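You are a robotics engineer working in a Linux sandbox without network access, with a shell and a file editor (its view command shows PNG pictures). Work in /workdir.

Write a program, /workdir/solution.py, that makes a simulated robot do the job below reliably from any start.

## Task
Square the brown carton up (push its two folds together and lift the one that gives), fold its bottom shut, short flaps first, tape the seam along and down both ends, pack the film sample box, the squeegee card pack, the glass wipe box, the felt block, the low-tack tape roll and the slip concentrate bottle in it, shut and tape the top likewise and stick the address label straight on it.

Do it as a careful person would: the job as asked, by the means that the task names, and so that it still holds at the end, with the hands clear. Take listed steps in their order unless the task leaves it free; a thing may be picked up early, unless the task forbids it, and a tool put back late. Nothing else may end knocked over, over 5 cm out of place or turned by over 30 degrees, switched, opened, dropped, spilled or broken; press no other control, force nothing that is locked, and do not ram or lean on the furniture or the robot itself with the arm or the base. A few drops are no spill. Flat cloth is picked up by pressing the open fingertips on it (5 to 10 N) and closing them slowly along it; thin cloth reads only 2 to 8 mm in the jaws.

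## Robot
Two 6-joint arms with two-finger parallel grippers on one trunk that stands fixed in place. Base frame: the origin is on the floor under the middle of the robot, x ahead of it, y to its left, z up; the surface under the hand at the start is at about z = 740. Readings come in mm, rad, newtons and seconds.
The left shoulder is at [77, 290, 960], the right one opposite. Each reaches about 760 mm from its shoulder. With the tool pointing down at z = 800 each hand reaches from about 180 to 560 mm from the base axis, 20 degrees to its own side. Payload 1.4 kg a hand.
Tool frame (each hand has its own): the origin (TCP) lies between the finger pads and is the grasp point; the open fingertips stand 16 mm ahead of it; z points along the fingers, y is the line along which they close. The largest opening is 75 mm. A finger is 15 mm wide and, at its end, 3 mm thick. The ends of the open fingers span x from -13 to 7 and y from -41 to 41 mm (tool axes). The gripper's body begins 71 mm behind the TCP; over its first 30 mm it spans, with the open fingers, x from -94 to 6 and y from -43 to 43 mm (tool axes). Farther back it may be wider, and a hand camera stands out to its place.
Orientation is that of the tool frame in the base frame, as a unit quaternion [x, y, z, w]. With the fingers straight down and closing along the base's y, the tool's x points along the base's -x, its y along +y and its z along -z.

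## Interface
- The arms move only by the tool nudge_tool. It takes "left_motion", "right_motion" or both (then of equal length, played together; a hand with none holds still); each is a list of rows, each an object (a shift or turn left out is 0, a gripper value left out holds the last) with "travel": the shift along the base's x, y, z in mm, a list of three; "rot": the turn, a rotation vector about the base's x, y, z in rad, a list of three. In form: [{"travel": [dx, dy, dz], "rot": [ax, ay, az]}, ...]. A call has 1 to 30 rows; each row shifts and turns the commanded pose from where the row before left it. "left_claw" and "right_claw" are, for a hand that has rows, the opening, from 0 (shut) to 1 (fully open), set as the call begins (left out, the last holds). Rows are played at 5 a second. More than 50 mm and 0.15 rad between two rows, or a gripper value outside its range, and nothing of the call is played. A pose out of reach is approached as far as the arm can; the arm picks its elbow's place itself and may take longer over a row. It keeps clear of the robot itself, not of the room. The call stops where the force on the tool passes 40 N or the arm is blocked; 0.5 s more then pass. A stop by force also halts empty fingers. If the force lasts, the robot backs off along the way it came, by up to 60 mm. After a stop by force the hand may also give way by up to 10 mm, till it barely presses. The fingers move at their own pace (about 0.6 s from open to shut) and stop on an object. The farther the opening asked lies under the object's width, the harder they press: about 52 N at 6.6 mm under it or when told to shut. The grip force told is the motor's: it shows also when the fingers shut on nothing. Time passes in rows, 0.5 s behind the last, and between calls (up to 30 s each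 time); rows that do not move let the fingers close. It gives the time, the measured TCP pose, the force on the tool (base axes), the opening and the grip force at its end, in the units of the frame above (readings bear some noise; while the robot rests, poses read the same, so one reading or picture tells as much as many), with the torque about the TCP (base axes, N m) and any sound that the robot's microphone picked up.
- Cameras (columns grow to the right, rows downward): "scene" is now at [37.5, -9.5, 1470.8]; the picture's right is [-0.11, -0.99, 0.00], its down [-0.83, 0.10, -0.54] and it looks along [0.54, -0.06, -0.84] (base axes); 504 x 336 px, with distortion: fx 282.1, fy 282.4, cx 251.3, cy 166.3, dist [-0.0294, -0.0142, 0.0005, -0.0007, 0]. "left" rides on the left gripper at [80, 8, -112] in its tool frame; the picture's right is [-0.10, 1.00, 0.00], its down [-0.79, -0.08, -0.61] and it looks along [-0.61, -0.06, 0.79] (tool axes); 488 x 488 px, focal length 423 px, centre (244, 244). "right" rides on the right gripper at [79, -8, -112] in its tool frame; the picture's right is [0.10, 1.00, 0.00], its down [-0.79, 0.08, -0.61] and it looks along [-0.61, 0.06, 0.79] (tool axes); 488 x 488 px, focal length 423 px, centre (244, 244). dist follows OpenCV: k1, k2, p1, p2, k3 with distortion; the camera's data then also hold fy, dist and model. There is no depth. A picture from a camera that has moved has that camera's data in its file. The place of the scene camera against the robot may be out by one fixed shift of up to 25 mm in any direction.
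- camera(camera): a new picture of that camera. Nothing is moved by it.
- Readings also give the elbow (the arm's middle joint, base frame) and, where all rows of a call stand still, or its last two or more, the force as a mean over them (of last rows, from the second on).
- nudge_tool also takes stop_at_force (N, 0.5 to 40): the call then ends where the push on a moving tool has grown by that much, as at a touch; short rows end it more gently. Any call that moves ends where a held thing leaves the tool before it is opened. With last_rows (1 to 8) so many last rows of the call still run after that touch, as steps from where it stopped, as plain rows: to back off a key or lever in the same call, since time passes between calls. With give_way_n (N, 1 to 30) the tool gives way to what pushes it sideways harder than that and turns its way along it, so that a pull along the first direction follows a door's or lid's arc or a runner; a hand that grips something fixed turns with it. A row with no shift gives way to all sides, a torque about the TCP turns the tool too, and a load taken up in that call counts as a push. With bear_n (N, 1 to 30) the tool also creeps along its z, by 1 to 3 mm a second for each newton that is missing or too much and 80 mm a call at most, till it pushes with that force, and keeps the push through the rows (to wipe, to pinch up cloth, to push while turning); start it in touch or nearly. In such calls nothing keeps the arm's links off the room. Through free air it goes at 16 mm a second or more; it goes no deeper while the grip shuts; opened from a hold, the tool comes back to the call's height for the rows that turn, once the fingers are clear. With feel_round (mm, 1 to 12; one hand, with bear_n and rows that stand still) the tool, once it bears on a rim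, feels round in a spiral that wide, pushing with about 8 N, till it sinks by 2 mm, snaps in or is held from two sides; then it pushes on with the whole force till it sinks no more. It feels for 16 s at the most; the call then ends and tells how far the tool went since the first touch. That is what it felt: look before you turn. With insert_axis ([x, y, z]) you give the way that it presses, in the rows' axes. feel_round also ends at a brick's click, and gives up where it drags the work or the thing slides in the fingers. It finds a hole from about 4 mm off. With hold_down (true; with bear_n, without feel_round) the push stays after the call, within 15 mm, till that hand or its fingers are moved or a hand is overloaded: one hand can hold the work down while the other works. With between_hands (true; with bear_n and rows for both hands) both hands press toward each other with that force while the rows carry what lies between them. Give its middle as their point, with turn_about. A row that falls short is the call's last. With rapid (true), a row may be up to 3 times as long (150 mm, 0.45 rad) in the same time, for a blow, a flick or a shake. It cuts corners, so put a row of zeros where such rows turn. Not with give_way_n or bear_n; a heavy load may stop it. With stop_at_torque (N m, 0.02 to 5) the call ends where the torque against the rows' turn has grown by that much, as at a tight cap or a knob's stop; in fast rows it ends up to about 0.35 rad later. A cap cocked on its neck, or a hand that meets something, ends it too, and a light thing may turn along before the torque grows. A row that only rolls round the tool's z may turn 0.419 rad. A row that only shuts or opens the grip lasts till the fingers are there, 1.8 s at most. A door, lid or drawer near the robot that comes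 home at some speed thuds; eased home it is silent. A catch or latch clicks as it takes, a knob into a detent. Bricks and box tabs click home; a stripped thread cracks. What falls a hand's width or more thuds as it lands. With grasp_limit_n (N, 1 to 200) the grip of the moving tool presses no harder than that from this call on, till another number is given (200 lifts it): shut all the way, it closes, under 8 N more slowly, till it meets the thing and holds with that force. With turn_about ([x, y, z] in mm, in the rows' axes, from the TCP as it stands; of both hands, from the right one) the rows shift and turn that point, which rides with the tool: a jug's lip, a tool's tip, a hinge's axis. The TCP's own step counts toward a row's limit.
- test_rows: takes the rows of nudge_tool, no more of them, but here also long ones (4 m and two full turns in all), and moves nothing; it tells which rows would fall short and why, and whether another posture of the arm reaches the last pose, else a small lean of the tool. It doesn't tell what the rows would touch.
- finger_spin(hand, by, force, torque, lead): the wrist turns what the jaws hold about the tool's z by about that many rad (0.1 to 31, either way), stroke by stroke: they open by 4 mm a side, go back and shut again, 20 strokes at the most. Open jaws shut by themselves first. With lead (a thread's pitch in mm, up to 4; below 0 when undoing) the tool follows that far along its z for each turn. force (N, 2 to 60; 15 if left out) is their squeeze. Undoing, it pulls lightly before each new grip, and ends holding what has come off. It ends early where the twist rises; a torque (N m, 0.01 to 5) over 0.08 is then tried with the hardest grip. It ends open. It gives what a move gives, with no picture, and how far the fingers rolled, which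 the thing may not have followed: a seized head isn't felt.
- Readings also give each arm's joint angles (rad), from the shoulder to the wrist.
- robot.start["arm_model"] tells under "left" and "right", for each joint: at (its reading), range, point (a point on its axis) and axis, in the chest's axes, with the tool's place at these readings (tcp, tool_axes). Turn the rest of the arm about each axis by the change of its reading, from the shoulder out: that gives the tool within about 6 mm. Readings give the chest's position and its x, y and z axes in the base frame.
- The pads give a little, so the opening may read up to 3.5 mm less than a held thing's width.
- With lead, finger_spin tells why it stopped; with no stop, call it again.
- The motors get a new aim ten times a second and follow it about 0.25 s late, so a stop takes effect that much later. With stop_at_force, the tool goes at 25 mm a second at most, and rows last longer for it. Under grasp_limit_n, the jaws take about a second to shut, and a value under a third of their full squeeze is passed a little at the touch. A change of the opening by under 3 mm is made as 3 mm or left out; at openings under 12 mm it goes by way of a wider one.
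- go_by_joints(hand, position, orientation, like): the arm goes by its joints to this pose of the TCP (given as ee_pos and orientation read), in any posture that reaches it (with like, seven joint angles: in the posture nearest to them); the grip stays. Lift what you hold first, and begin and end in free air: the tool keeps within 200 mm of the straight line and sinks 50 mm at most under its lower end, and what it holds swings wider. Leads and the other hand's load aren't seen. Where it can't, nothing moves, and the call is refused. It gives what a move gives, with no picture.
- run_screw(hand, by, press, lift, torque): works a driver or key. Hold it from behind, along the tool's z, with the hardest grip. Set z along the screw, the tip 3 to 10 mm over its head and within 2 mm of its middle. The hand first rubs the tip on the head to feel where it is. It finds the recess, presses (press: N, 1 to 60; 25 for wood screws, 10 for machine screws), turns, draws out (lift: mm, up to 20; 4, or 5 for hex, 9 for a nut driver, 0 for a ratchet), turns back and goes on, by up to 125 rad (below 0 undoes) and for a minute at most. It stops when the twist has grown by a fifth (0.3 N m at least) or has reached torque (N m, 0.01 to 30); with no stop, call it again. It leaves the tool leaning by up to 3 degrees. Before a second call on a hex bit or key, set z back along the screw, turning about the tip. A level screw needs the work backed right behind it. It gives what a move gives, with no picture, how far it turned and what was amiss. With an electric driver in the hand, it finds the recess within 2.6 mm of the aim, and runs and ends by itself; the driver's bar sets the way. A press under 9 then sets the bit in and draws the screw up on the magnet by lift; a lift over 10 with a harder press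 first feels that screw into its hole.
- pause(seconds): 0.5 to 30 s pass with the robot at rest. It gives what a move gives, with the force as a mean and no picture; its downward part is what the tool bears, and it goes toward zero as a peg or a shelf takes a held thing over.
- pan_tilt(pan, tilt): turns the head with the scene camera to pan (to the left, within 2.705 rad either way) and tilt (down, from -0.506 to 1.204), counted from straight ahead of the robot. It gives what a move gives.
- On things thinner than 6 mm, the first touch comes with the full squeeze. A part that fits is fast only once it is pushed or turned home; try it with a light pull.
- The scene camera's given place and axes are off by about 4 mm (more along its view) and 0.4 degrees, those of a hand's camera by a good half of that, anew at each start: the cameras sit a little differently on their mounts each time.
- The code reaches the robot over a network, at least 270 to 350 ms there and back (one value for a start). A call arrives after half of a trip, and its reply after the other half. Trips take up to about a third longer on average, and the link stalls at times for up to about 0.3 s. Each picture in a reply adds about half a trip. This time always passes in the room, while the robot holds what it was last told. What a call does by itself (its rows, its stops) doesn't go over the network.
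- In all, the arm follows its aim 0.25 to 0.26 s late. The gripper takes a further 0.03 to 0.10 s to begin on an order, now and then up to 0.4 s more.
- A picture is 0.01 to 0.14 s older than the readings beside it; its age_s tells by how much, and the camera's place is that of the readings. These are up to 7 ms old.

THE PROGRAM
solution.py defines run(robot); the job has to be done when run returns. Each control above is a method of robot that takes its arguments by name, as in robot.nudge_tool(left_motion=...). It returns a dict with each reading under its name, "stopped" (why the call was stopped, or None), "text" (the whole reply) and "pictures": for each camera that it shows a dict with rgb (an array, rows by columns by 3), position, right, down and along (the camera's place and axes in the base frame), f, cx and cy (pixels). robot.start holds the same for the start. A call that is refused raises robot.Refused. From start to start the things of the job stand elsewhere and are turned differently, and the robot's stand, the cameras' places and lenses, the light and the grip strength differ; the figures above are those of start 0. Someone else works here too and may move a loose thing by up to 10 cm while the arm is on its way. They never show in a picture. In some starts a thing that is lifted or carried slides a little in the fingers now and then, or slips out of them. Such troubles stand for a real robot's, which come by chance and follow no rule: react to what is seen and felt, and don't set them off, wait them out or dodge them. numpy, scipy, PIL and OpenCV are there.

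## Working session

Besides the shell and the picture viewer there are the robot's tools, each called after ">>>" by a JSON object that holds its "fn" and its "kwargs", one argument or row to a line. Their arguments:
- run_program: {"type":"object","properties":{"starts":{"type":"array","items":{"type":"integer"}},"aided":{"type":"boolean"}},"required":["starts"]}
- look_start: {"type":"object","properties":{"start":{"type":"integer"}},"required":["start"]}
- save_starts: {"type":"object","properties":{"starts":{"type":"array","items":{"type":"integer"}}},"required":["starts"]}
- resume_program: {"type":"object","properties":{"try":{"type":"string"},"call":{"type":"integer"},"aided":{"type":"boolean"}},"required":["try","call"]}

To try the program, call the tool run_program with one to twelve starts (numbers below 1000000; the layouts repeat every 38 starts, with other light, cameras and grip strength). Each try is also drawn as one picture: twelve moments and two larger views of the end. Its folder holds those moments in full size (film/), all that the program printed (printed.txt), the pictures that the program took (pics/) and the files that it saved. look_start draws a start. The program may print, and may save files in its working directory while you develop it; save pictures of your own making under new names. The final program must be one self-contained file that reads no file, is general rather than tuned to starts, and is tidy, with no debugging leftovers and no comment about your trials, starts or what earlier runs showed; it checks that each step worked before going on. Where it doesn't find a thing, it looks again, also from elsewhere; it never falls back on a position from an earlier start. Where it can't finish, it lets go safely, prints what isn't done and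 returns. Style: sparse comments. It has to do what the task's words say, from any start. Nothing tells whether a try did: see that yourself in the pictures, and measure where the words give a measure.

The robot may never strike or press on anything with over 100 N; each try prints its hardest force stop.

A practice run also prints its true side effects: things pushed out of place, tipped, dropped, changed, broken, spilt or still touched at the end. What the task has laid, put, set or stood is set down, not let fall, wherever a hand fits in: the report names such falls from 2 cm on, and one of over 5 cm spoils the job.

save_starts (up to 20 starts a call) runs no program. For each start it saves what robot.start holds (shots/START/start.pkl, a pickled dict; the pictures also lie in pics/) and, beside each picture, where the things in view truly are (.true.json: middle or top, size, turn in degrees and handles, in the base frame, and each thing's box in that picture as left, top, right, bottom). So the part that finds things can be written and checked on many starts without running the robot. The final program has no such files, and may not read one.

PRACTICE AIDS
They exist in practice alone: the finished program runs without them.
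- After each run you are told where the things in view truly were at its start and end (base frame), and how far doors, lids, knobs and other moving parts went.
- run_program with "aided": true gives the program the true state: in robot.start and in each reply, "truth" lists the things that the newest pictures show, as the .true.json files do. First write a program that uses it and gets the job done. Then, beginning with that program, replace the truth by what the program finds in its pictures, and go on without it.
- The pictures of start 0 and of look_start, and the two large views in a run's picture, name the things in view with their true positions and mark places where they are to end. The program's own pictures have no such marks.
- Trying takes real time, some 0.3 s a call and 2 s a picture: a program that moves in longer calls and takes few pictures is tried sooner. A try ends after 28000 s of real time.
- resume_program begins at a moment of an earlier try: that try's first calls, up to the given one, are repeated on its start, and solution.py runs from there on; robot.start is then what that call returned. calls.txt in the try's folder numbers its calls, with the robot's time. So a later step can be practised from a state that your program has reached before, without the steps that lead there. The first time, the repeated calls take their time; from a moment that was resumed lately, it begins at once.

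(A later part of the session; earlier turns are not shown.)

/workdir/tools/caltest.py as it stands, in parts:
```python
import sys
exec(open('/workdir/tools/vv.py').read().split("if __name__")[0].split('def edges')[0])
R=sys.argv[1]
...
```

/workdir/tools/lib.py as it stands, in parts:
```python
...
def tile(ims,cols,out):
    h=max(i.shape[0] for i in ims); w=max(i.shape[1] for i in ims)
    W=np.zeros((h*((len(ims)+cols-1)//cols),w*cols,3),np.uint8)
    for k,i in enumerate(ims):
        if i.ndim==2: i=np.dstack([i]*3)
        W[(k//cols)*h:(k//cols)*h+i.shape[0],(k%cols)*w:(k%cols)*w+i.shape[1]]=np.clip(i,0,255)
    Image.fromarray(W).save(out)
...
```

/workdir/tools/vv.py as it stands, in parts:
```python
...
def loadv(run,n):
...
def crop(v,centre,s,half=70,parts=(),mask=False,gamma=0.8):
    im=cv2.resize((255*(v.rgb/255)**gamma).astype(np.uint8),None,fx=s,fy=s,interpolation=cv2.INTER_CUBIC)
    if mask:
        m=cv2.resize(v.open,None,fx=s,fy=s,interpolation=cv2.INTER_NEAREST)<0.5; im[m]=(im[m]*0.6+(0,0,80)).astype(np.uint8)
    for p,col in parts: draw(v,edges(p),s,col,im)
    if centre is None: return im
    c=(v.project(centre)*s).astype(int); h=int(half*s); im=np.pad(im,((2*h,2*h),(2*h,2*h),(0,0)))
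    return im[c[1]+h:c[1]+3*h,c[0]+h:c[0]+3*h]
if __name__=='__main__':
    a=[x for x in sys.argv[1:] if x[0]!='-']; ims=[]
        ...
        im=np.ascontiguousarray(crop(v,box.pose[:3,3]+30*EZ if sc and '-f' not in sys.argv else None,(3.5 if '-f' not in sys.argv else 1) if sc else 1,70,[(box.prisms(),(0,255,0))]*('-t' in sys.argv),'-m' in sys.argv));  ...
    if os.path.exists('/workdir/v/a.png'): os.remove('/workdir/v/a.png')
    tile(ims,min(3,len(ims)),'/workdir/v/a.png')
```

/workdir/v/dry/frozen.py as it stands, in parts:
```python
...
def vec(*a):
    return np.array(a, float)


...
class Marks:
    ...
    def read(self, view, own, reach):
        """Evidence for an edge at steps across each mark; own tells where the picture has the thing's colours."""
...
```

```bash
cd /workdir; W=170 tools/lg 104_201 'CK gun top' 'zzzz' | grep -v "rip\|roll " | head -90; cat src/label.py
```

```text
CK gun top 1283s call +597
survey v112 1292s 0.91 0.99 52 at 413,-86,794 y-38 sh89 Ft50/? Bt51/? Lt90/? Rt87/?
 seam held 1300s nobox | l e-10,11,0 F-4,4,22 
survey v114 1300s 0.88 0.98 49 at 412,-86,794 y-38 sh89 Ft90/? Bt90/? Lt90/? Rt90/?
CK held 1300s call +606
 miss [-10. -1. -1.]
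 choose hold the carton [24.4, -30, 120, 55, 180]
CK side 1361s call +634
CK down 1375s call +641
 >> [1402.9] stopped in row 16 (right hand): the held thing left the tool; the commanded pose is now the measured one
fold and tape the top: a thing slipped out of the right hand
CK trouble 1403s call +650
survey v116 1412s 0.96 0.99 87 at 413,-87,794 y-38 sh89 Ft90/? Bt90/? Lt90/? Rt90/?
 poster [710.68, -15.15, 0.06, 0.52, 422.28, 303.98]
survey v117 1412s 0.96 0.99 88 at 413,-87,794 y-38 sh89 Ft90/? Bt90/? Lt90/? Rt90/?
 tape shown v117 True 1.0 79
 confirm v118 0.90 0.93 [ 429. -488. 769.]
CK gun top 1430s call +667
survey v120 1440s 0.90 0.98 57 at 413,-87,794 y-38 sh89 Ft90/? Bt90/? Lt90/? Rt90/?
 seam held 1450s nobox | l e-21,9,0 F-5,4,21 
survey v122 1450s 0.90 0.97 48 at 413,-87,794 y-38 sh89 Ft90/? Bt90/? Lt90/? Rt90/?
CK held 1450s call +678
 choose hold the carton [25.0, 0, 120, 55, 180]
CK side 1511s call +706
CK down 1528s call +715
 >> [1530.1] heard: snap
survey v123 1570s 0.96 0.99 85 at 416,-88,794 y-38 sh89 Ft90/? Bt90/? Lt90/? Rt90/?
 tape shown v123 True 1.0 79
CK fold and tape the top 1570s call +732
 choose reach the tape gun [25.0]
 confirm v124 0.83 0.97 [ 435. -484. 769.]
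 confirm v125 0.80 0.95 [ 411. -488. 769.]
CK put the tape gun back 1596s call +749
survey v126 1599s 0.96 0.99 88 at 416,-89,794 y-38 sh89
 choose label the carton [18.0]
 choose take the label [20.3, 36]
 confirm v128 0.65 0.58 [ 624. -424. 816.]
survey v130 1612s 0.96 0.99 87 at 416,-89,794 y-38 sh89
 poster [710.66, -15.26, 0.06, 0.52, 422.24, 304.0]
survey v131 1612s 0.96 0.99 88 at 416,-89,794 y-38 sh89
 best -210.9612303916512
address label: found no way to label the carton
CK trouble 1612s call +762
survey v134 1620s 0.95 0.99 87 at 416,-89,794 y-38 sh89
 poster [710.65, -15.27, 0.06, 0.52, 422.34, 303.99]
survey v135 1620s 0.95 0.99 87 at 416,-89,794 y-38 sh89
 best -211.951791428609
address label: found no way to label the carton
CK trouble 1620s call +769
survey v138 1630s 0.95 0.99 87 at 416,-89,794 y-38 sh89
 poster [710.65, -15.24, 0.06, 0.52, 422.24, 303.98]
survey v139 1630s 0.96 0.99 87 at 416,-89,794 y-38 sh89
 best -209.31291937062554
address label: found no way to label the carton
CK trouble 1630s call +777
survey v142 1637s 0.96 0.99 87 at 416,-89,794 y-38 sh89
 poster [710.65, -15.29, 0.06, 0.52, 422.31, 303.97]
survey v143 1637s 0.96 0.99 86 at 416,-89,794 y-38 sh89
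 best -211.2264459795251
address label: found no way to label the carton
CK trouble 1637s call +784
survey v146 1645s 0.96 0.99 88 at 416,-89,794 y-38 sh89
 poster [710.64, -15.26, 0.06, 0.52, 422.24, 304.0]
survey v147 1645s 0.96 0.99 87 at 416,-89,794 y-38 sh89
 best -207.0307818517209
address label: found no way to label the carton
CK trouble 1645s call +791
survey v150 1654s 0.95 0.99 87 at 416,-89,794 y-38 sh89
 poster [710.65, -15.25, 0.06, 0.52, 422.26, 303.99]
survey v151 1654s 0.96 0.99 88 at 416,-89,794 y-38 sh89
 best -206.54316479161957
address label: found no way to label the carton
CK trouble 1654s call +799


# ---------------------------------------------------------------- labelling

LABEL, LABEL_LEVEL, BITE = vec(114, 76), TABLE + 75.5, 15.0
BITTEN = pose((BITE - LABEL[0] / 2, 0, 0))


def hanging(along=0.0, across=0.0, turn=0.0, droop=0.16):
    """Points round the label's edge in the tool's frame, as it hangs from the fingers."""
    free = LABEL[0] - BITE
    edge = [(x, y, 0) for x in np.linspace(0, free, 12) for y in (-38, 38)] + [(free, y, 0) for y in range(-30, 31, 10)]
    x, y, _ = apply(level(along, across, turn, 0), edge).T
    t = np.clip(x / free, 1e-3, None)
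    sag = droop * t * t * (6 - 4 * t + t * t) / 3
    return apply(inv(label_grip(0)) @ BITTEN, np.c_[x - 0.55 * free * sag ** 2 / t, y, -free * sag])


def label_grip(pitch):
    """The tool in the label's frame (x from its free end to its rear), fingers above and below it."""
    return BITTEN @ pointed((0, 0, 0), leaning(0, rad(90 - pitch), math.pi / 2))


class Labelling:
    def label_lies(self, L):
        self.label = L
        self.bot.solids['feeder'] = [block(L, (-33, -60, -75), (85, 60, 0))]

    def find_label(self):
        before = place_of(self.label)
        x = self.confirm('right', 'label', lambda x: label_shape(level(*x, LABEL_LEVEL)), paper, before, (5, 5, 0.04))
        if x is not None:
            self.label_lies(level(*x, LABEL_LEVEL))
        return x is not None and norm((x - before) * (1, 1, 100)) < 12

    def label_takes(self):
        for pitch in (22, 30, 36):
            T = self.label @ label_grip(pitch)
            poses = [T, T @ pose((0, 0, -45)), shifted(T, 85 * EZ - 50 * self.label[:3, 0])]
            yield self.bot.merit('right', poses, skip=['arm', 'fingers'], opening=26) - 0.3 * abs(pitch - 30), pitch

    def label_goals(self):
        """Places along the seam, as seen from the carton, where the label can be laid."""
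        for side, turn in itertools.product((1, -1), (0, math.pi)):
            goal = self.seam('top') @ pose((0, side * 29, 0), rot(EZ, turn))
            T = shifted(goal @ label_grip(35), 3 * EZ)
            poses = [T, shifted(T, -35 * goal[:3, 0]), shifted(T, 80 * EZ)]
            yield self.bot.merit('right', poses, skip=['arm', 'fingers', 'load'], opening=12) + 8 + side, inv(self.box.pose) @ goal

    def label_stations(self):
        here = place_of(self.box.pose)
        for spot in [here] + [vec(x, y, rad(a)) for x in (410, 440, 470, 500) for y in (-70, -40, -10, 20) for a in (150, 162)]:
            change = np.r_[spot[:2] - here[:2], wrap(spot[2] - here[2], math.pi)]
            with self.supposing(self.box.moved(shifted(turned(self.box.pose, EZ, change[2]), (*change[:2], 0)))):
                score = min(*[max(o[0] for o in ways) for ways in (self.label_takes(), self.label_goals())], self.standing_room(self.box, 20), 18)
            yield score - 0.03 * norm(change * (1, 1, 150)), spot

    def take_label(self):
        """Pinch the label's free end and peel it off the feeder."""
        b = self.bot
        grip = label_grip(*self.choose(self.label_takes(), 'take the label', -8))
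        self.alone('right', self.label @ grip @ pose((0, 0, -45)), claw={'right': 26})
        b.settle('right')
        if not self.find_label():
            return
        T, along = self.label @ grip, self.label[:3, 0]
        b.move(right=shifted(T, -22 * along), speed=50)
        b.settle('right')
        b.move(right=T, speed=40)
        b.move(claw={'right': 0}, rest=4)
        b.move(right=[shifted(T, up * EZ - back * along) for back, up in ((3, 12), (12, 30), (30, 55), (50, 85))], speed=25)
        b.arm['right'].holds = np.c_[hanging(), np.full(len(hanging()), 12)]

    def held_label(self):
        """Look at the label in the fingers and at the carton under it; gives the label's shift and turn in them, or None."""
        T = self.bot.at('right')
        points = apply(T, hanging()[[8, 9, 22, 23]])
        facing = unit(cross(points[2] - points[0], points[1] - points[0]))
        try:
            view = self.vantage('left', points, ['load'], facing=facing * np.sign(facing[2]))
        except Trouble:
            print('The label cannot be viewed in the fingers; it is laid as it was taken.')
            return np.eye(4)
        own = ndimage.binary_fill_holes(cv2.morphologyEx(view.white(), cv2.MORPH_CLOSE, np.ones((11, 11))) > 0.5)
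        depth = ndimage.distance_transform_edt(~own) - ndimage.distance_transform_edt(own)
        guess, spread = vec(0, 0, 0, 0.16, 0, 0, 0), vec(5, 5, 0.12, 0.15, 2, 2, 2)

        def edge(x):
            return apply(T, hanging(*x[:4])) + x[4:]

        def miss(x):
            off, shown = (ndimage.map_coordinates(image, view.project(edge(x)).T[::-1], order=1, mode='nearest') for image in (depth, view.open))
            return np.r_[off * shown, (x - guess) / spread]
        fits = [least_squares(miss, guess + np.r_[0, 0, turn, 0, 0, 0, 0], loss='soft_l1', x_scale=spread, max_nfev=30) for turn in (0, -0.25, 0.25)]
        x = min(fits, key=lambda f: f.cost).x
        patch = view.paint([edge(x)])
        found = (patch * own * view.open).sum() > 0.5 * (patch * view.open).sum()
        print('   held label v%d' % self.shots, x[:4] * (1, 1, 57, 57), (patch * own * view.open).sum() / (patch * view.open).sum(), [round(f.cost) for f in fits]) #DEV
        view.open *= 1 - view.paint([edge(x)], 6)
        self.survey(reach=60, view=view)
        return BITTEN @ level(*x[:3], 0) @ inv(BITTEN) if found else None

    def stick_label(self):
        """Lay the label in the fingers on the carton, its far end first."""
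        b = self.bot
        spot, = self.choose(self.label_goals(), 'lay the label', -8)
        goal = self.box.pose @ spot

        def lowered(height, pitch=32):
            return shifted(goal @ label_grip(pitch), (height + 3) * EZ + 0.56 * height ** 2 / (LABEL[0] - BITE) * goal[:3, 0])
        flattest = max((14, 20, 26, 32), key=lambda pitch: min(b.merit('right', [lowered(85, pitch)], opening=0), 8) - 0.1 * pitch)
        self.alone('right', lowered(85, flattest))
        b.settle('right')
        slip = self.held_label()
        if slip is None:
            return b.arm['right'].release()
        goal = self.box.pose @ spot @ inv(slip)
        self.together(left=self.aside('left'), right=lowered(85))
        if self.stirred(15):
            return None
        b.settle('right')
        b.arm['right'].release()
        b.move(right=[lowered(z) for z in (70, 52, 35, 20, 8, 3)], speed=25, rest=3)
        b.most_rows = 10
        b.move(right=lowered(6), claw={'right': 12}, rest=4)
        b.move(right=shifted(lowered(6), -32 * goal[:3, 0]), speed=20)
        return b.move(right=shifted(lowered(6), 45 * EZ - 30 * goal[:3, 0]), speed=80)

    def laid_label(self):
        """Where the label lies on the carton, or None."""
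        self.retire()
        self.resurvey([self.box])
        view, S = self.look('scene'), self.seam('top')
        return spot_label(view, view.paint([apply(S, [(x, y, 0) for x in (-125, 125) for y in (-90, 90)])]), S[2, 3])

    def dab_label(self, L):
        b = self.bot

        def options():
            for h, veer, lean, roll in itertools.product(SIDES, (0, 180), (10, 25, 40), (180, 0)):
                R = leaning(rad(veer), rad(lean), rad(roll))
                poses = [L @ pointed((x, 0, z), R) for x in (-50, 50) for z in (0, 35)]
                yield b.merit(h, poses, skip=['arm', 'fingers'], opening=38) - 0.1 * lean, h, veer, lean, R
        h, _, _, R = self.choose(options(), 'press the label on')
        self.alone(h, L @ pointed((50, 0, 35), R), claw={h: 38})
        if self.stirred(15):
            return False
        for x in np.linspace(50, -50, 8):
            b.move(**{h: L @ pointed((x, 0, 12), R)}, speed=60, least=2)
            b.move(**{h: L @ pointed((x, 0, 0), R)}, press={h: -7 * EZ}, least=3, rest=1)
            b.move(**{h: L @ pointed((x, 0, 12), R)}, press={h: np.zeros(3)}, least=2)
        b.move(**{h: L @ pointed((-50, 0, 45), R)})
        return True

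    def put_label(self):
        for _ in range(8):
            if len(self.bot.arm['right'].holds):
                self.stick_label()
                continue
            L = self.laid_label()
            if L is None:
                self.bring(*self.choose(self.label_stations(), 'label the carton', -8), 14)
                self.take_label()
            elif self.dab_label(L):
                askew = abs(deg(wrap(heading_of(L[:3, 0]) - heading_of(self.box.pose[:3, 0]), math.pi)))
                print('   label at', apply(inv(self.seam('top')), L[:3, 3]), askew) #DEV
                if askew > 8:
                    print('The label is %.0f degrees askew.' % askew)
                return
        raise Trouble('the label is not on the carton')
```

```bash
cd /workdir; export OMP_NUM_THREADS=1; grep -c "leant" runs/101_*/log.txt runs/104_*/log.txt | grep -v ":0"; W=150 tools/lg 104_201 'CK side 1361' 'CK trouble 1403' | head -30; cat > /tmp/t3.py <<'E'
exec(open('/workdir/tools/vv.py').read().split("if __name__")[0])
ims=[]
for n in (111,116,123,126,130):
    v=loadv('/workdir/runs/104_start201',n)
    ims.append(np.ascontiguousarray(crop(v,vec(520,-330,800),2.5,98)))
    cv2.putText(ims[-1],str(n),(3,14),0,0.5,(255,255,0))
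v=loadv('/workdir/runs/104_start201',128); ims.append(cv2.resize(crop(v,None,1),(490,490)))
tile(ims,3,'/workdir/v/a.png')
E
python3 /tmp/t3.py
```

```text
runs/101_start152/log.txt:5
runs/101_start167/log.txt:2
runs/101_start168/log.txt:3
runs/104_start191/log.txt:2
runs/104_start194/log.txt:1
runs/104_start200/log.txt:7
CK side 1361s call +634
 roll (103, 12) [103. 1. 14.] F [0. 1. 1.] nobox 
 roll (127.5, -16) [129. -2. -14.] F [ 0. -0. -0.] nobox 
 >> [1371.5] heard: rip
 roll (125.5, -15) [123. -0. -13.] F [ 3. -2. -1.] nobox 
 >> [1373.5] heard: rip
 roll (125.5, -36) [122. 0. -35.] F [ 4. -1. -1.] nobox 
 >> [1375.0] heard: rip
 roll (125.5, -51.0) [123. 2. -50.] F [5. 0. 0.] nobox 
CK down 1375s call +641
 >> [1377.1] heard: snap, rip, snap
 roll (128.7, -51.0) [124. 2. -51.] F [3. 2. 2.] nobox 
 roll (150.5, -51.0) [153. -1. -50.] F [ 1. -0. 0.] nobox 
 >> [1402.9] stopped in row 16 (right hand): the held thing left the tool; the commanded pose is now the measured one
fold and tape the top: a thing slipped out of the right hand
CK trouble 1403s call +650
```

View /workdir/v/a.png

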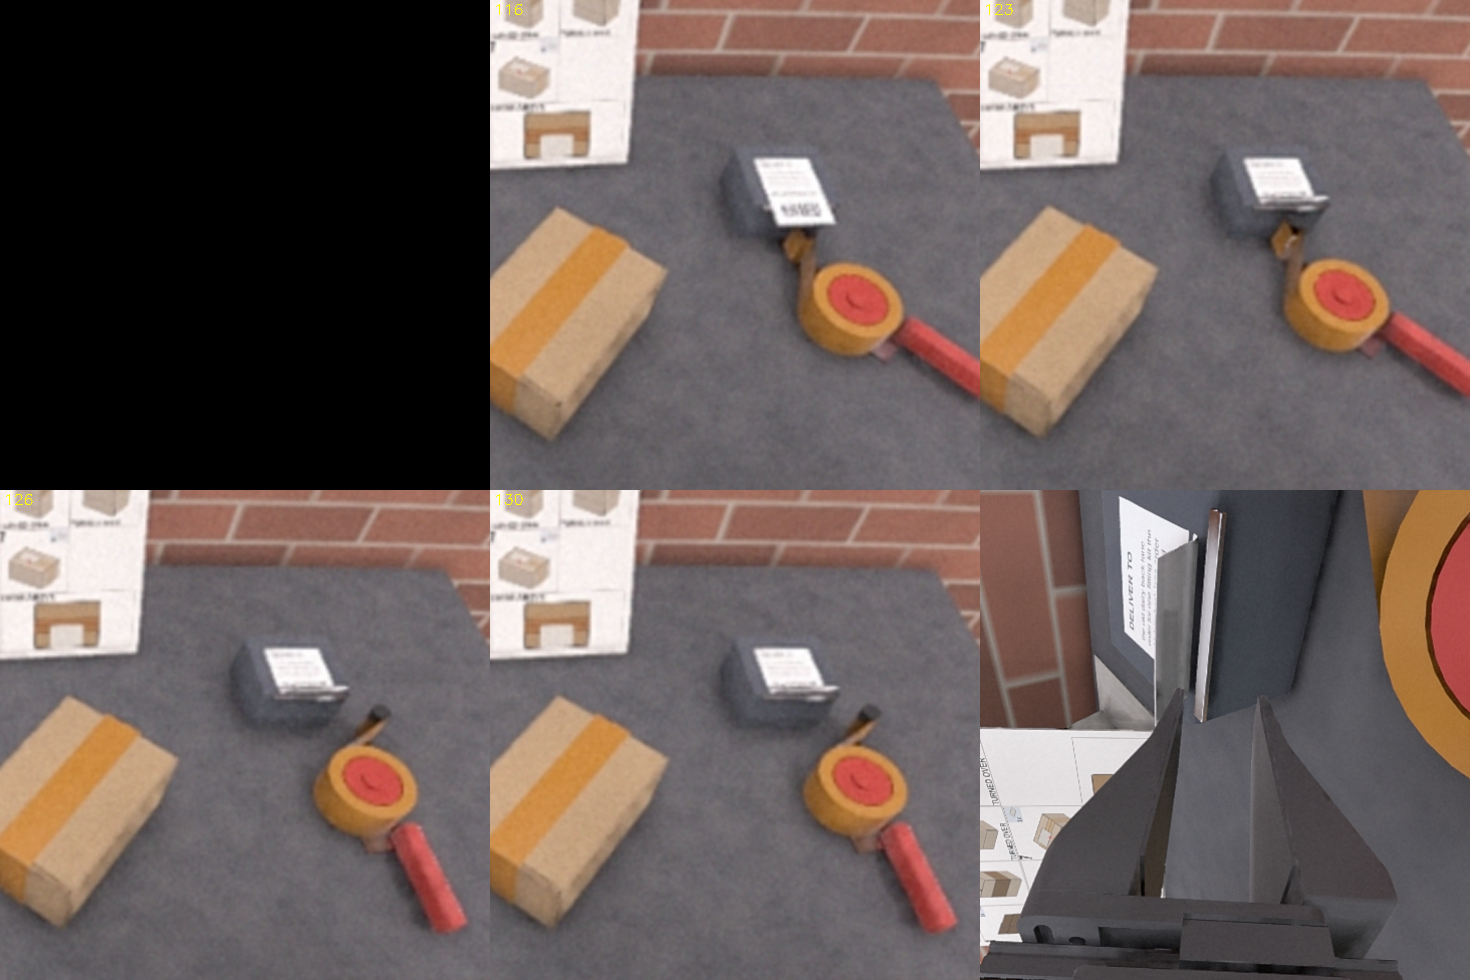

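```bash
cd /workdir; cat src/tape.py; grep -n "gun\|confirm" runs/104_start201/log.txt | cut -c1-120 | head -40
```

```text
# ---------------------------------------------------------------- taping

ROLL, ROLLER, ROLLER_RADIUS, HUB_RADIUS = vec(38, 9, 0), vec(142, -50, -1), 12.0, 38.0
GUN_LEVEL = TABLE + 29
GUN_SOLIDS = [((-16, -45, -29), (92, 63, 29)), ((-153, -30, -15), (-16, -8, 15)), ((85, -63, -29), (154, -15, 25))]
GUN_BALLS = np.array([(38 + 30 * math.cos(a), 9 + 30 * math.sin(a), 0, 30) for a in np.arange(6) * math.pi / 3]
                     + [(x, -19, 0, 17) for x in (-140, -110, -80, -50, -25)]
                     + [(x, y, z, 15) for x, y in ((140, -48), (112, -42), (85, -40)) for z in (-14, 12)])
CARRY_GRIPS = [pose((x, -19, -6), rot(EY, -rad(lean)) @ facing(-EZ, -EX)) for x, lean in ((-68, 0), (-68, 20), (-68, 36), (-68, 50), (-85, 50))]
WORK_GRIP = pose((-50, -19, -6), facing(-EZ, EX))
END_ROLL, TAIL, LEAN_IN, LEAN_OUT = LENGTH / 2 + BOARD + ROLLER_RADIUS, 51.0, -20.0, 44.0


def gun_at(S, s, z, lean):
    """The gun with its roller's axis at (s, z) over the seam S and its handle leant forward by lean."""
    x, y = vec(-math.sin(lean), 0, -math.cos(lean)), vec(-math.cos(lean), 0, math.sin(lean))
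    return S @ pointed((s, 0, z), np.column_stack([x, y, cross(x, y)]), ROLLER)


def gun_balls(grip):
    return placed(inv(grip), GUN_BALLS)


def gun_solids(G):
    return [block(G, *corners) for corners in GUN_SOLIDS]


def fit_hub(view, gun, spread):
    """The numbers x for which the pose gun(x) puts the rim of the red hub where the holding hand's camera shows it."""
    tape = ndimage.binary_opening(view.coloured(31, 13, 0.25)[:300] > 0.5, np.ones((9, 3)))
    columns = np.arange(20, 340, 5)
    rows = tape[:, columns].argmax(0)
    rays = view.rays(np.c_[columns, rows - 0.5][rows > 8])

    def off(x):
        G = inv(gun(x))
        eye, d = apply(G, view.pose[:3, 3]), rays @ G[:3, :3].T
        return np.r_[(np.linalg.norm((eye + d * (24 - eye[2]) / d[:, 2:] - ROLL)[:, :2], axis=1) - HUB_RADIUS) / 0.3, x / spread]
    x = least_squares(off, np.zeros(len(spread)), loss='soft_l1', x_scale=spread).x
    return x * ((abs(off(x)[:len(rays)]) < 2).sum() > 20)


class Taping:
    def gun_lies(self, G):
        self.gun, self.bot.solids['gun'] = G, gun_solids(G)

    def find_gun(self):
        before = place_of(self.gun)
        x = self.confirm('right', 'gun', lambda x: gun_shape(level(*x, GUN_LEVEL)), gun_colours, before, (6, 6, 0.05))
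        if x is not None:
            self.gun_lies(level(*x, GUN_LEVEL))
        return x is not None and norm((x - before) * (1, 1, 100)) < 20

    def gun_merit(self, G, grip):
        return self.bot.merit('right', [G @ grip, shifted(G @ grip, 60 * EZ)], skip=['arm', 'gun', 'table'], opening=60)

    def see_grip(self, *spread):
        """Correct how the gun sits in the fingers: shifted along the tool's axes, and pivoted between the pads."""
        def grip(x):
            return self.gun_grip @ small((*x[:3], 0, x[3], 0))
        hand = self.bot.at('right')
        x = fit_hub(self.look('right'), lambda x: hand @ inv(grip(x)), vec(*spread))
        print('   grip v%d' % self.shots, x * (1, 1, 1, 57.3)) #DEV
        self.gun_grip = grip(x)

    def has_gun(self):
        return abs(self.bot.width('right') - 21.5) < 3

    def grip_gun(self, grip):
        """Take the gun by its handle; False if it was not where it should be."""
        b, arm = self.bot, self.bot.arm['right']
        self.alone('right', shifted(self.gun @ grip, 60 * EZ), claw={'right': 60})
        b.settle('right')
        if not self.find_gun():
            return False
        b.move(right=shifted(self.gun @ grip, 30 * EZ), speed=80)
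        b.move(right=self.gun @ grip, speed=80)
        b.settle('right', within=2, tries=1)
        b.move(claw={'right': 0}, rest=3)
        self.note('gun gripped w%.1f' % b.width('right')) #DEV
        self.gun_grip = WORK_GRIP
        if grip is WORK_GRIP:
            self.see_grip(8, 2, 5, 1e-3)
        if not self.has_gun() or norm(b.error('right')) > 10 or norm((self.gun_grip - WORK_GRIP)[:3, 3]) > 14:
            self.gun_lies(shifted(self.gun, self.gun[:3, 0] * (WORK_GRIP - self.gun_grip)[0, 3]))
            b.move(claw={'right': 60}, rest=2)
            b.move(right=shifted(self.gun @ grip, 60 * EZ))
            return False
        arm.grasp(4.3, apply(inv(grip), (20, 0, 0)), gun_balls(grip), 60)
        self.gun_home = self.gun if self.gun_home is None else self.gun_home
        del b.solids['gun']
        b.move(right=shifted(self.gun @ grip, 45 * EZ), speed=60)
        return True

    def lay_gun(self, G, grip):
        b, arm = self.bot, self.bot.arm['right']
        b.travel(right=shifted(G @ grip, 45 * EZ), speed=160)
        b.move(right=shifted(G @ grip, 22 * EZ), speed=80)
        b.settle('right', within=2.5, tries=1)
        b.move(right=G @ grip, speed=40)
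        arm.release()
        b.move(right=G @ grip, rest=1)
        b.move(claw={'right': 60}, rest=2)
        b.move(right=shifted(G @ grip, 60 * EZ), speed=120)
        self.gun_lies(G)

    def gun_spots(self, grip):
        """Places near the gun's own where it can be laid from a grip and taken the other way round."""
        others, roll = self.besides('gun'), apply(self.gun, ROLL)
        for turn, x, y in itertools.product(range(35, 96, 10), range(330, 571, 30), range(-640, -309, 30)):
            G = pose((x, y, GUN_LEVEL), rot(EZ, rad(turn))) @ pose(-ROLL)
            points = beads(gun_solids(G), 25)[:, :3]
            room = min(distances(points, others).min() - 25, self.on_table(points) + 15, 20)
            if room > -5 and min(solve_arm('right', G @ g)[1] for g in (grip, WORK_GRIP)) > 0:
                room = min(room, self.off_work(gun_solids(G)), self.gun_merit(G, grip), self.gun_merit(G, WORK_GRIP))
                yield room - 0.03 * (turn + norm((x + 50, y + 30) - roll[:2])), turn, x, y, G

    def carry_grip(self, *places):
        """The most upright grip on the gun's handle that can be had at these places."""
        grips = [(min(self.gun_merit(G, grip) for G in places) - 3 * k, grip) for k, grip in enumerate(CARRY_GRIPS)]
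        return self.choose(grips, 'reach the tape gun', -20)[0]

    def gun_slides(self):
        """Ways to take the handle aslant, and how far the gun can then slide towards the arm."""
        others, inward = self.besides('gun'), unit((foot('right') - self.gun[:3, 3]) * (1, 1, 0))
        for x, lean, side, way in itertools.product((-60, -85), (25, -25, 35, -35, 45, -45, 52, -52), (1, -1), (60, 90, 120, 150)):
            grip, G = pose((x, -19, 2), rot(EX, rad(lean)) @ facing(-EZ, side * EX)), shifted(self.gun, way * inward)
            points = beads(gun_solids(G), 25)[:, :3]
            room = min(distances(points, others).min() - 25, self.on_table(points) + 15, self.gun_merit(self.gun, grip), self.gun_merit(G, grip), 12)
            yield room + 0.05 * way - 0.1 * abs(lean), x, lean, side, grip, G

    def fetch_gun(self):
        """Slide the gun nearer if it lies out of reach; False if it does not."""
        b = self.bot
        if max(self.gun_merit(self.gun, grip) for grip in [WORK_GRIP, *CARRY_GRIPS]) > -15:
            return False
        *_, grip, G = self.choose(self.gun_slides(), 'reach the tape gun', -15)
        self.alone('right', shifted(self.gun @ grip, 60 * EZ), claw={'right': 56})
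        b.settle('right')
        before = self.gun
        if self.find_gun():
            G = G @ inv(before) @ self.gun
            b.move(right=[hover(self.gun @ grip), self.gun @ grip], speed=60)
            b.settle('right', within=2, tries=1)
            b.move(claw={'right': 0}, rest=4, grasp_limit_n=30)
            self.note('gun aslant w%.1f' % b.width('right')) #DEV
            b.move(right=G @ grip, speed=40, rest=1)
            self.note('gun slid w%.1f' % b.width('right')) #DEV
            b.move(claw={'right': 56}, rest=2)
            b.move(right=hover(G @ grip), speed=80)
            self.gun_lies(G)
            self.take_stock()
        return True

    def take_gun(self):
        """Get the gun into the hand ready for taping, turning it on the table first if need be."""
        for _ in range(8):
            if self.fetch_gun():
                continue
            grip = WORK_GRIP if self.gun_merit(self.gun, WORK_GRIP) > 0 else self.carry_grip(self.gun)
            spot = None if grip is WORK_GRIP else self.choose(self.gun_spots(grip), 'turn the tape gun', -16)[-1]
            if self.grip_gun(grip):
                if spot is None:
                    return
                self.lay_gun(spot, grip)
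        raise Trouble('could not take the tape gun')

    def return_gun(self):
        for _ in range(5):
            if abs(twist(inv(self.gun_home) @ self.gun) * (1, 1, 1, 150, 150, 150)).max() < 15:
                return
            if self.fetch_gun():
                continue
            places = self.gun, self.gun_home
            grip = WORK_GRIP if min(self.gun_merit(G, WORK_GRIP) for G in places) > 15 else self.carry_grip(*places)
            if self.grip_gun(grip):
                self.lay_gun(self.gun_home, grip)
                self.find_gun()
        raise Trouble('could not put the tape gun back')

    def seam(self, end):
        """Frame on the shut flaps: x along the seam from right to left, z up."""
        B = self.box.pose
        x = unit(B[:3, 0] * (1, 1, 0))
        x = x * np.sign(x @ (-0.4, 1, 0))
        return pose(apply(B, (0, 0, END[end] * (RIM['front'] + BOARD))), np.column_stack([x, cross(EZ, x), EZ]))

    def tape_path(self, S):
        marks = ((-165, -40, LEAN_IN), (-END_ROLL, -TAIL, LEAN_IN), (-END_ROLL, 0, LEAN_IN), (0, 12, 0),
                 (105, 12, LEAN_OUT - 12), (END_ROLL, 10, LEAN_OUT), (END_ROLL, -TAIL, LEAN_OUT), (END_ROLL + 30, -TAIL, LEAN_OUT - 20))
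        return [gun_at(S, s, z, rad(lean)) @ self.gun_grip for s, z, lean in marks]

    def seam_hold(self, S, z, y=0.0):
        return S @ pointed((55, y, z), leaning(math.pi, rad(40), math.pi))

    def side_hold(self, S):
        """Where the left hand can bear on the carton while the gun goes down the far end; a pad's corner could dig into the board."""
        b, left = self.bot, self.bot.arm['left']
        postures = np.array([b.posture('right', T) for T in self.tape_path(S)[4:]])
        gun, bare = (b.arm['right'].balls(postures, 22, skip) for skip in ([], ['load']))
        for s, heading, lean, roll in itertools.product((-60, -30, 0, 30, 60), (105, 120, 135, 150), (40, 55), (180, 120)):
            T = S @ pointed((s, -50, 0), leaning(rad(heading), rad(lean), rad(roll)))
            score = b.merit('left', [shifted(T, 12 * EZ), shifted(T, 45 * EZ)], skip=['arm', 'carton'], opening=0)
            if score > 0:
                q = b.posture('left', T)
                leading = q - torques('left', q, apply(T, TIP), 16 * EZ) / STIFFNESS
                score = min(score, ball_gaps(gun, left.balls(q, 0)).min() - 10, ball_gaps(bare, left.balls(leading, 0)).min() - 58)
            yield min(score, 25 if roll == 180 else 8) - 0.02 * abs(s), s, heading, lean, roll, T

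    def roll_to(self, S, s, z, lean, force, speed=35.0, pull=0.0):
        """Run the roller to a place, bearing on the carton with a force given in the seam's axes and pulling tape along."""
        b = self.bot
        goal, push = gun_at(S, s, z, rad(lean)) @ self.gun_grip, S[:3, :3] @ (force + pull * EX)
        stop = b.move(right=goal, press={'right': push}, speed=speed, spin=0.35, least=3)
        miss = self.roller(S) - (s, 0, z)
        free = np.asarray(force) == 0
        if abs(miss).max() > 9: print('  miss', miss.round()) #DEV
        if stop or (abs(miss) > np.where(free, 28, 17)).any():
            raise Trouble('the roller has left its track')
        if abs(miss[free]).max() > 3:
            b.move(right=shifted(goal, -S[:3, :3] @ np.clip(miss * free, -12, 12)), speed=30)
        self.rep(S, (s, z)) #DEV

    def roller(self, S):
        return apply(inv(S) @ self.bot.at('right') @ inv(self.gun_grip), ROLLER)

    def glide(self, S, lean, *places, speed=30.0):
        self.bot.move(right=[gun_at(S, s, z, rad(lean)) @ self.gun_grip for s, z in places], speed=speed)

    def tape_shown(self, end):
        """With the hands away, the share of the seam that the tape's deep colour covers, and how far it goes down the left end."""
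        self.retire()
        box, view = self.box, self.look('scene')
        closed = box.moved(box.pose, flaps={(wall, end): math.pi / 2 for wall in RIM})
        _, found, closed = self.match(view, closed, False, 40)
        with self.supposing(closed):
            S = self.seam(end)

        def taped(points):
            return sample(view.coloured(31, 10, 0.64), view.project(apply(S, points))) > 0.6
        along = taped([(s, y, 0) for s in range(-100, 101, 5) for y in (-7, 7)]).mean() * found
        down = 7 + 2 * np.argmin([*taped([(LENGTH / 2 + BOARD, 0, -z) for z in range(8, 80, 2)]), False])
        print('   tape shown v%d' % self.shots, found, along, down) #DEV
        if along > 0.4:
            box.__dict__.update(closed.__dict__)
            self.mind_carton()
        return along, down

    def listen(self):
        """Check by ear that tape has come off the roll since last time, and is still whole."""
        heard, self.bot.heard = self.bot.heard, ''
        if 'rip' not in heard or 'snap' in heard:
            raise Trouble('the tape has not taken')

    def tape(self, end):
        """Hold the flaps shut with the left hand and run the tape up the right end, along the seam and down the left end."""
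        b, box = self.bot, self.box
        S = self.seam(end)
        edges = [apply(inv(S) @ box.crease(wall, end, box.flaps[wall, end]), (0, 0, FLAP))[1] for wall in LONG]
        middle, span = np.mean(edges), np.clip(np.ptp(edges) + 28, 64, 75)
        self.together(right=self.tape_path(S)[0], left=self.seam_hold(S, 80, middle), claw={'left': span}, speed=180)
        if self.stirred():
            raise Trouble('the carton has been moved')
        if not self.has_gun():
            b.arm['right'].release()
            raise Slip('the tape gun is not in the fingers')
        self.see_grip(1.5, 0.5, 0.5, 0.1)
        b.arm['right'].contact = apply(inv(self.gun_grip), ROLLER)
        b.settle('left')
        b.move(left=self.seam_hold(S, 38, middle), speed=60)
        b.move(left=self.seam_hold(S, 20, middle / 2), press={'left': -10 * EZ}, speed=30)
        stop = b.move(left=self.seam_hold(S, 0), press={'left': -16 * EZ}, claw={'left': 26}, speed=18)
        self.note('seam held') #DEV
        box.flaps.update({(wall, end): math.pi / 2 for wall in RIM})
        if stop or b.error('left')[2] > 16 or not self.survey():
            raise Trouble('the flaps do not close')
        self.ck('held') #DEV
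        S = self.tape_up(self.seam(end))
        self.tape_along(S)
        self.tape_down(S)

    def tape_up(self, S):
        """Start the tape on the right end; gives the seam's frame as the wall was felt to be."""
        b = self.bot
        self.glide(S, LEAN_IN, (-END_ROLL - 14, -TAIL), speed=60)
        b.settle('right')
        self.roll_to(S, -END_ROLL, -TAIL, LEAN_IN, (0, 0, 0), speed=20)
        self.roll_to(S, -END_ROLL, -TAIL, LEAN_IN, (5.5, 0, 0))
        self.roll_to(S, -END_ROLL, -30, LEAN_IN, (5.5, 0, 0), speed=25)
        b.heard = ''
        S = S @ pose((self.roller(S)[0] + END_ROLL, 0, 0))
        self.roll_to(S, -END_ROLL, -9, LEAN_IN, (4.5, 0, 0), speed=15)
        self.roll_to(S, -END_ROLL, -9, LEAN_IN, (0, 0, 0))
        self.listen()
        return S

    def tape_along(self, S):
        b = self.bot
        self.glide(S, LEAN_IN, (-END_ROLL - 3, 8), (-119, 17))
        self.roll_to(S, -103, 15, LEAN_IN, (0, 0, 0), speed=20)
        self.roll_to(S, -102, 12, LEAN_IN, (0, 0, -5))
        self.roll_to(S, -85, 12, LEAN_IN + 3, (0, 0, -6), speed=20)
        self.roll_to(S, -45, 12, -8, (0, 0, -7), pull=1.0)
        self.roll_to(S, 8, 12, 0, (0, 0, -9), pull=1.0)
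        self.listen()
        b.move(press={'left': np.zeros(3)}, least=3)
        b.move(left=shifted(b.aim('left'), S[:3, :3] @ (30, 0, 50)), speed=80)
        b.travel(left=self.aside('left'), claw={'left': 0})
        self.roll_to(S, 60, 12, 18, (0, 0, -7), pull=1.0)
        self.roll_to(S, 102, 12, LEAN_OUT - 12, (0, 0, -5.5), speed=25)
        self.listen()

    def tape_down(self, S):
        b = self.bot
        *_, roll, hold = self.choose(self.side_hold(S), 'hold the carton', -5)
        steep = next((a for a in (52, 48) if b.arm['right'].joints(gun_at(S, END_ROLL, -36, rad(a)) @ self.gun_grip)[1] > 0.03), LEAN_OUT)
        b.travel(left=shifted(hold, 45 * EZ))
        b.move(left=hold, speed=50)
        for force in (17, 14, 11, 8)[0 if roll == 180 else 2:]:
            if not b.move(left=hold, press={'left': -force * EZ}, least=4):
                break
        self.ck('side') #DEV
        self.roll_to(S, 103, 12, LEAN_OUT - 12, (0, 0, 0))
        self.glide(S, LEAN_OUT, (121, 15), (END_ROLL + 4, 6))
        self.roll_to(S, END_ROLL + 2, -16, steep, (0, 0, 0), speed=20)
        self.roll_to(S, END_ROLL, -15, steep, (-4.5, 0, 0))
        self.roll_to(S, END_ROLL, -36, steep, (-5, 0, 0), speed=25)
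        self.listen()
        self.roll_to(S, END_ROLL, -TAIL, (steep + LEAN_OUT) / 2, (-5, 0, 0), speed=25)
        b.heard = ''
        self.ck('down') #DEV
        for lean in (36, 29, 22, 15):
            self.roll_to(S, END_ROLL + 0.4 * (LEAN_OUT - lean), -TAIL, lean, (-3, 0, 0))
            if 'snap' in b.heard:
                break
        self.roll_to(S, END_ROLL + 25, -TAIL, lean, (0, 0, 0))
        b.move(press={'left': np.zeros(3)}, least=3)
        b.move(left=shifted(b.aim('left'), 50 * EZ), right=gun_at(S, END_ROLL + 40, -TAIL + 30, rad(lean)) @ self.gun_grip, speed=60)
        b.arm['right'].contact = TIP
        b.travel(left=self.aside('left'))
18:   confirm v30 0.98 0.99 [282. 199. 749.]
22:   confirm v31 0.94 0.99 [404. 145. 760.]
26:   confirm v32 0.66 0.97 [610. -15. 783.]
124:   choose reach the tape gun [25.0]
125:   choose turn the tape gun [18.5, 35, 390, -490]
126:   confirm v53 0.84 0.97 [ 418. -481.  769.]
127:   gun gripped w21.8 556s nobox  | l e2,3,4 F0,0,2 r e-2,1,-2 F0,0,-1 
128:   confirm v54 0.89 0.94 [ 374. -509.  769.]
129:   gun gripped w21.8 586s nobox  | l e2,3,5 F0,0,4 r e-1,1,-2 F0,0,-1 
131:CK gun bottom 588s call +269 cpu 76
193:   confirm v64 0.96 0.97 [462. 376. 754.]
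201:   confirm v69 0.96 0.97 [359. 309. 750.]
209:   confirm v74 0.97 0.99 [353. 422. 749.]
218:   confirm v79 0.93 0.98 [502. 252. 758.]
228:   confirm v82 0.98 1.00 [496. 251. 758.]
236:   confirm v87 0.90 0.98 [505. 446. 760.]
244:   confirm v92 0.84 0.92 [521. 323. 783.]
308:   confirm v110 0.88 0.94 [ 375. -512.  769.]
309:   gun gripped w21.8 1280s nobox  | l e2,2,4 F0,0,3 r e-3,2,-3 F0,-1,-2 
311:CK gun top 1283s call +597 cpu 119
360:   confirm v118 0.90 0.93 [ 429. -488.  769.]
361:   gun gripped w21.8 1428s nobox  | l e3,0,0 F0,0,0 r e-2,2,-2 F0,0,-1 
363:CK gun top 1430s call +667 cpu 124
408:   choose reach the tape gun [25.0]
409:   confirm v124 0.83 0.97 [ 435. -484.  769.]
410:   gun gripped w21.8 1583s nobox  | l e4,1,-1 F1,0,-1 r e-2,1,-4 F0,0,0 
411:   confirm v125 0.80 0.95 [ 411. -488.  769.]
412:CK put the tape gun back 1596s call +749 cpu 129
416:   confirm v128 0.65 0.58 [ 624. -424.  816.]
```

```bash
cd /workdir; for r in 101_start152 101_start168 104_start191 104_start194 104_start200; do echo == $r; grep -B3 "leant" runs/$r/log.txt | cut -c1-190 | head -22; done; echo; grep -B4 "passed its limit" runs/104_*/log.txt | sed 's/runs.//; s/.log.txt//' | cut -c1-170
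```

```text
== 101_start152
CK film sample box 1042s call +487 cpu 146
   choose reach the felt block [-0.1, 'left', 48, 180]
   confirm v92 0.82 0.95 [642. -30. 760.]
   >> [1056.3] the left forearm leant on something, up to 4 N
--
   stock v95 slip  1.49 [326 247] 
   choose reach the felt block [-1.1, 'left', 48, 180]
   confirm v96 0.82 0.97 [645. -28. 760.]
   >> [1083.7] the left forearm leant on something, up to 7 N
--
   stock v100 felt  1.94 [644 -30] 
   choose reach the felt block [-6.3, 'left', 48, -120]
   confirm v101 0.86 0.96 [645. -31. 760.]
   >> [1115.4] the left forearm leant on something, up to 7 N
   dragged 1115s nobox  | l e-11,4,-9 F-4,2,6 r e-3,2,-4 F0,-1,-4 
   >> [1116.6] the left forearm leant on something, up to 6 N
--
survey v107 1157s 0.83 0.81 93 at 369,30,794 y-40 sh88
   choose reach the felt block [-0.1, 'left', 48, 180]
   confirm v108 0.78 0.95 [643. -31. 760.]
   >> [1172.3] the left forearm leant on something, up to 7 N
== 101_start168
   >> [834.7] heard: rip
CK side 836s call +403 cpu 99
  roll (103, 12) [102.   2.  10.] F [0. 1. 1.] nobox 
   >> [842.2] the left forearm leant on something, up to 4 N
   >> [845.3] the left forearm leant on something, up to 5 N
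--
fold and tape the top: the roller has left its track
CK trouble 1659s call +846 cpu 152
   >> [1660.4] right hand out of reach, approached as far as the arm can: row 1 (row 1: the arm would meet the other arm; short by 36.0 mm and 0.122 rad)
   >> [1664.3] the left forearm leant on something, up to 6 N / heard: snap
== 104_start191
   choose hold the carton [8.0, 0, 135, 55, 120]
CK side 622s call +282 cpu 76
  roll (103, 12) [103.  -0.  12.] F [0. 1. 1.] nobox 
   >> [626.6] the left forearm leant on something, up to 10 N
   >> [629.7] the left forearm leant on something, up to 10 N
== 104_start194
   choose hold the carton [8.7, 30, 120, 55, 180]
CK side 736s call +347 cpu 107
  roll (103, 12) [103.   0.  12.] F [-0. -0.  1.] nobox 
   >> [741.6] the left forearm leant on something, up to 5 N
== 104_start200
   choose hold the carton [8.3, 30, 120, 55, 180]
CK side 627s call +272 cpu 100
  roll (103, 12) [100.  -0.  15.] F [-0.  1.  1.] nobox 
   >> [631.0] right hand out of reach, approached as far as the arm can: row 9 (row 9: the arm would meet the other arm; short by 4.0 mm and 0.017 rad) / the left forearm leant on something,
   >> [632.7] right hand out of reach, approached as far as the arm can: row 4 (row 4: the arm would meet the other arm; short by 4.0 mm and 0.017 rad) / the left forearm leant on something,
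  miss [-29.   3.  44.]
fold and tape the bottom: the roller has left its track
CK trouble 633s call +275 cpu 100
   >> [634.3] the left forearm leant on something, up to 9 N
   >> [636.2] the left forearm leant on something, up to 7 N
   >> [637.8] the left forearm leant on something, up to 6 N / heard: snap
--
   choose hold the carton [7.4, 30, 135, 55, 120]
CK side 766s call +339 cpu 106
  roll (103, 12) [103.  -1.  11.] F [-0. -0.  0.] nobox 
   >> [771.9] the left forearm leant on something, up to 6 N
   >> [775.0] the left forearm leant on something, up to 6 N

104_start192-survey v126 1513s 0.95 0.99 88 at 414,-92,794 y-36 sh89
104_start192-   choose label the carton [18.0]
104_start192-   choose take the label [23.7, 30]
104_start192-   confirm v128 0.90 0.99 [ 629. -340.  816.]
104_start192:   >> [1530.1] stopped in row 1 (right hand): the force on the tool passed its limit at 40 N (the readings are from after the stop); the commanded pose is no
--
104_start200-survey v35 252s 0.57 0.96 12 at 419,-55,746 y-89 sh2
104_start200-survey v35 252s 0.95 1.00 101 at 421,-44,785 y-88 sh33
104_start200-survey v35 252s 0.95 1.00 101 at 421,-44,785 y-88 sh33
104_start200-survey v36 257s 0.95 1.00 104 at 421,-43,785 y-88 sh33
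104_start200:   >> [264.1] stopped in row 3 (left hand): the force on the tool passed its limit at 40 N (the readings are from after the stop); the commanded pose is now 
104_start200:   fork 264s nobox  | l e0,0,0 F0,0,0 r e0,0,0 F0,0,0 stopped in row 3 (left hand): the force on the tool passed its limit at 40 N (the readings are from aft
--
104_start201-survey v35 264s 0.96 0.99 97 at 410,-111,785 y-82 sh33
104_start201-   fork 273s nobox  | l e-3,2,1 F-1,9,2 r e-7,6,9 F0,-8,5 
104_start201-   >> [276.1] stopped in row 6 (right hand): the held thing left the tool; the commanded pose is now the measured one
104_start201-   fork 277s nobox  | l e-3,1,1 F-1,6,2 r e-5,10,9 F0,-3,4 
104_start201:   >> [278.3] stopped in row 2 (left hand): the force on the tool passed its limit at 40 N (the readings are from after the stop); the commanded pose is now 
104_start201:   fork 278s nobox  | l e0,0,0 F0,0,0 r e0,0,0 F0,0,0 stopped in row 2 (left hand): the force on the tool passed its limit at 40 N (the readings are from aft
--
104_start204-survey v139 1525s 0.95 0.99 87 at 414,-90,794 y-38 sh89
104_start204-   choose label the carton [18.0]
104_start204-   choose take the label [25.0, 30]
104_start204-   confirm v141 0.96 0.99 [ 588. -397.  816.]
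104_start204:   >> [1540.7] stopped in row 1 (right hand): the force on the tool passed its limit at 40 N (the readings are from after the stop); the commanded pose is no
```

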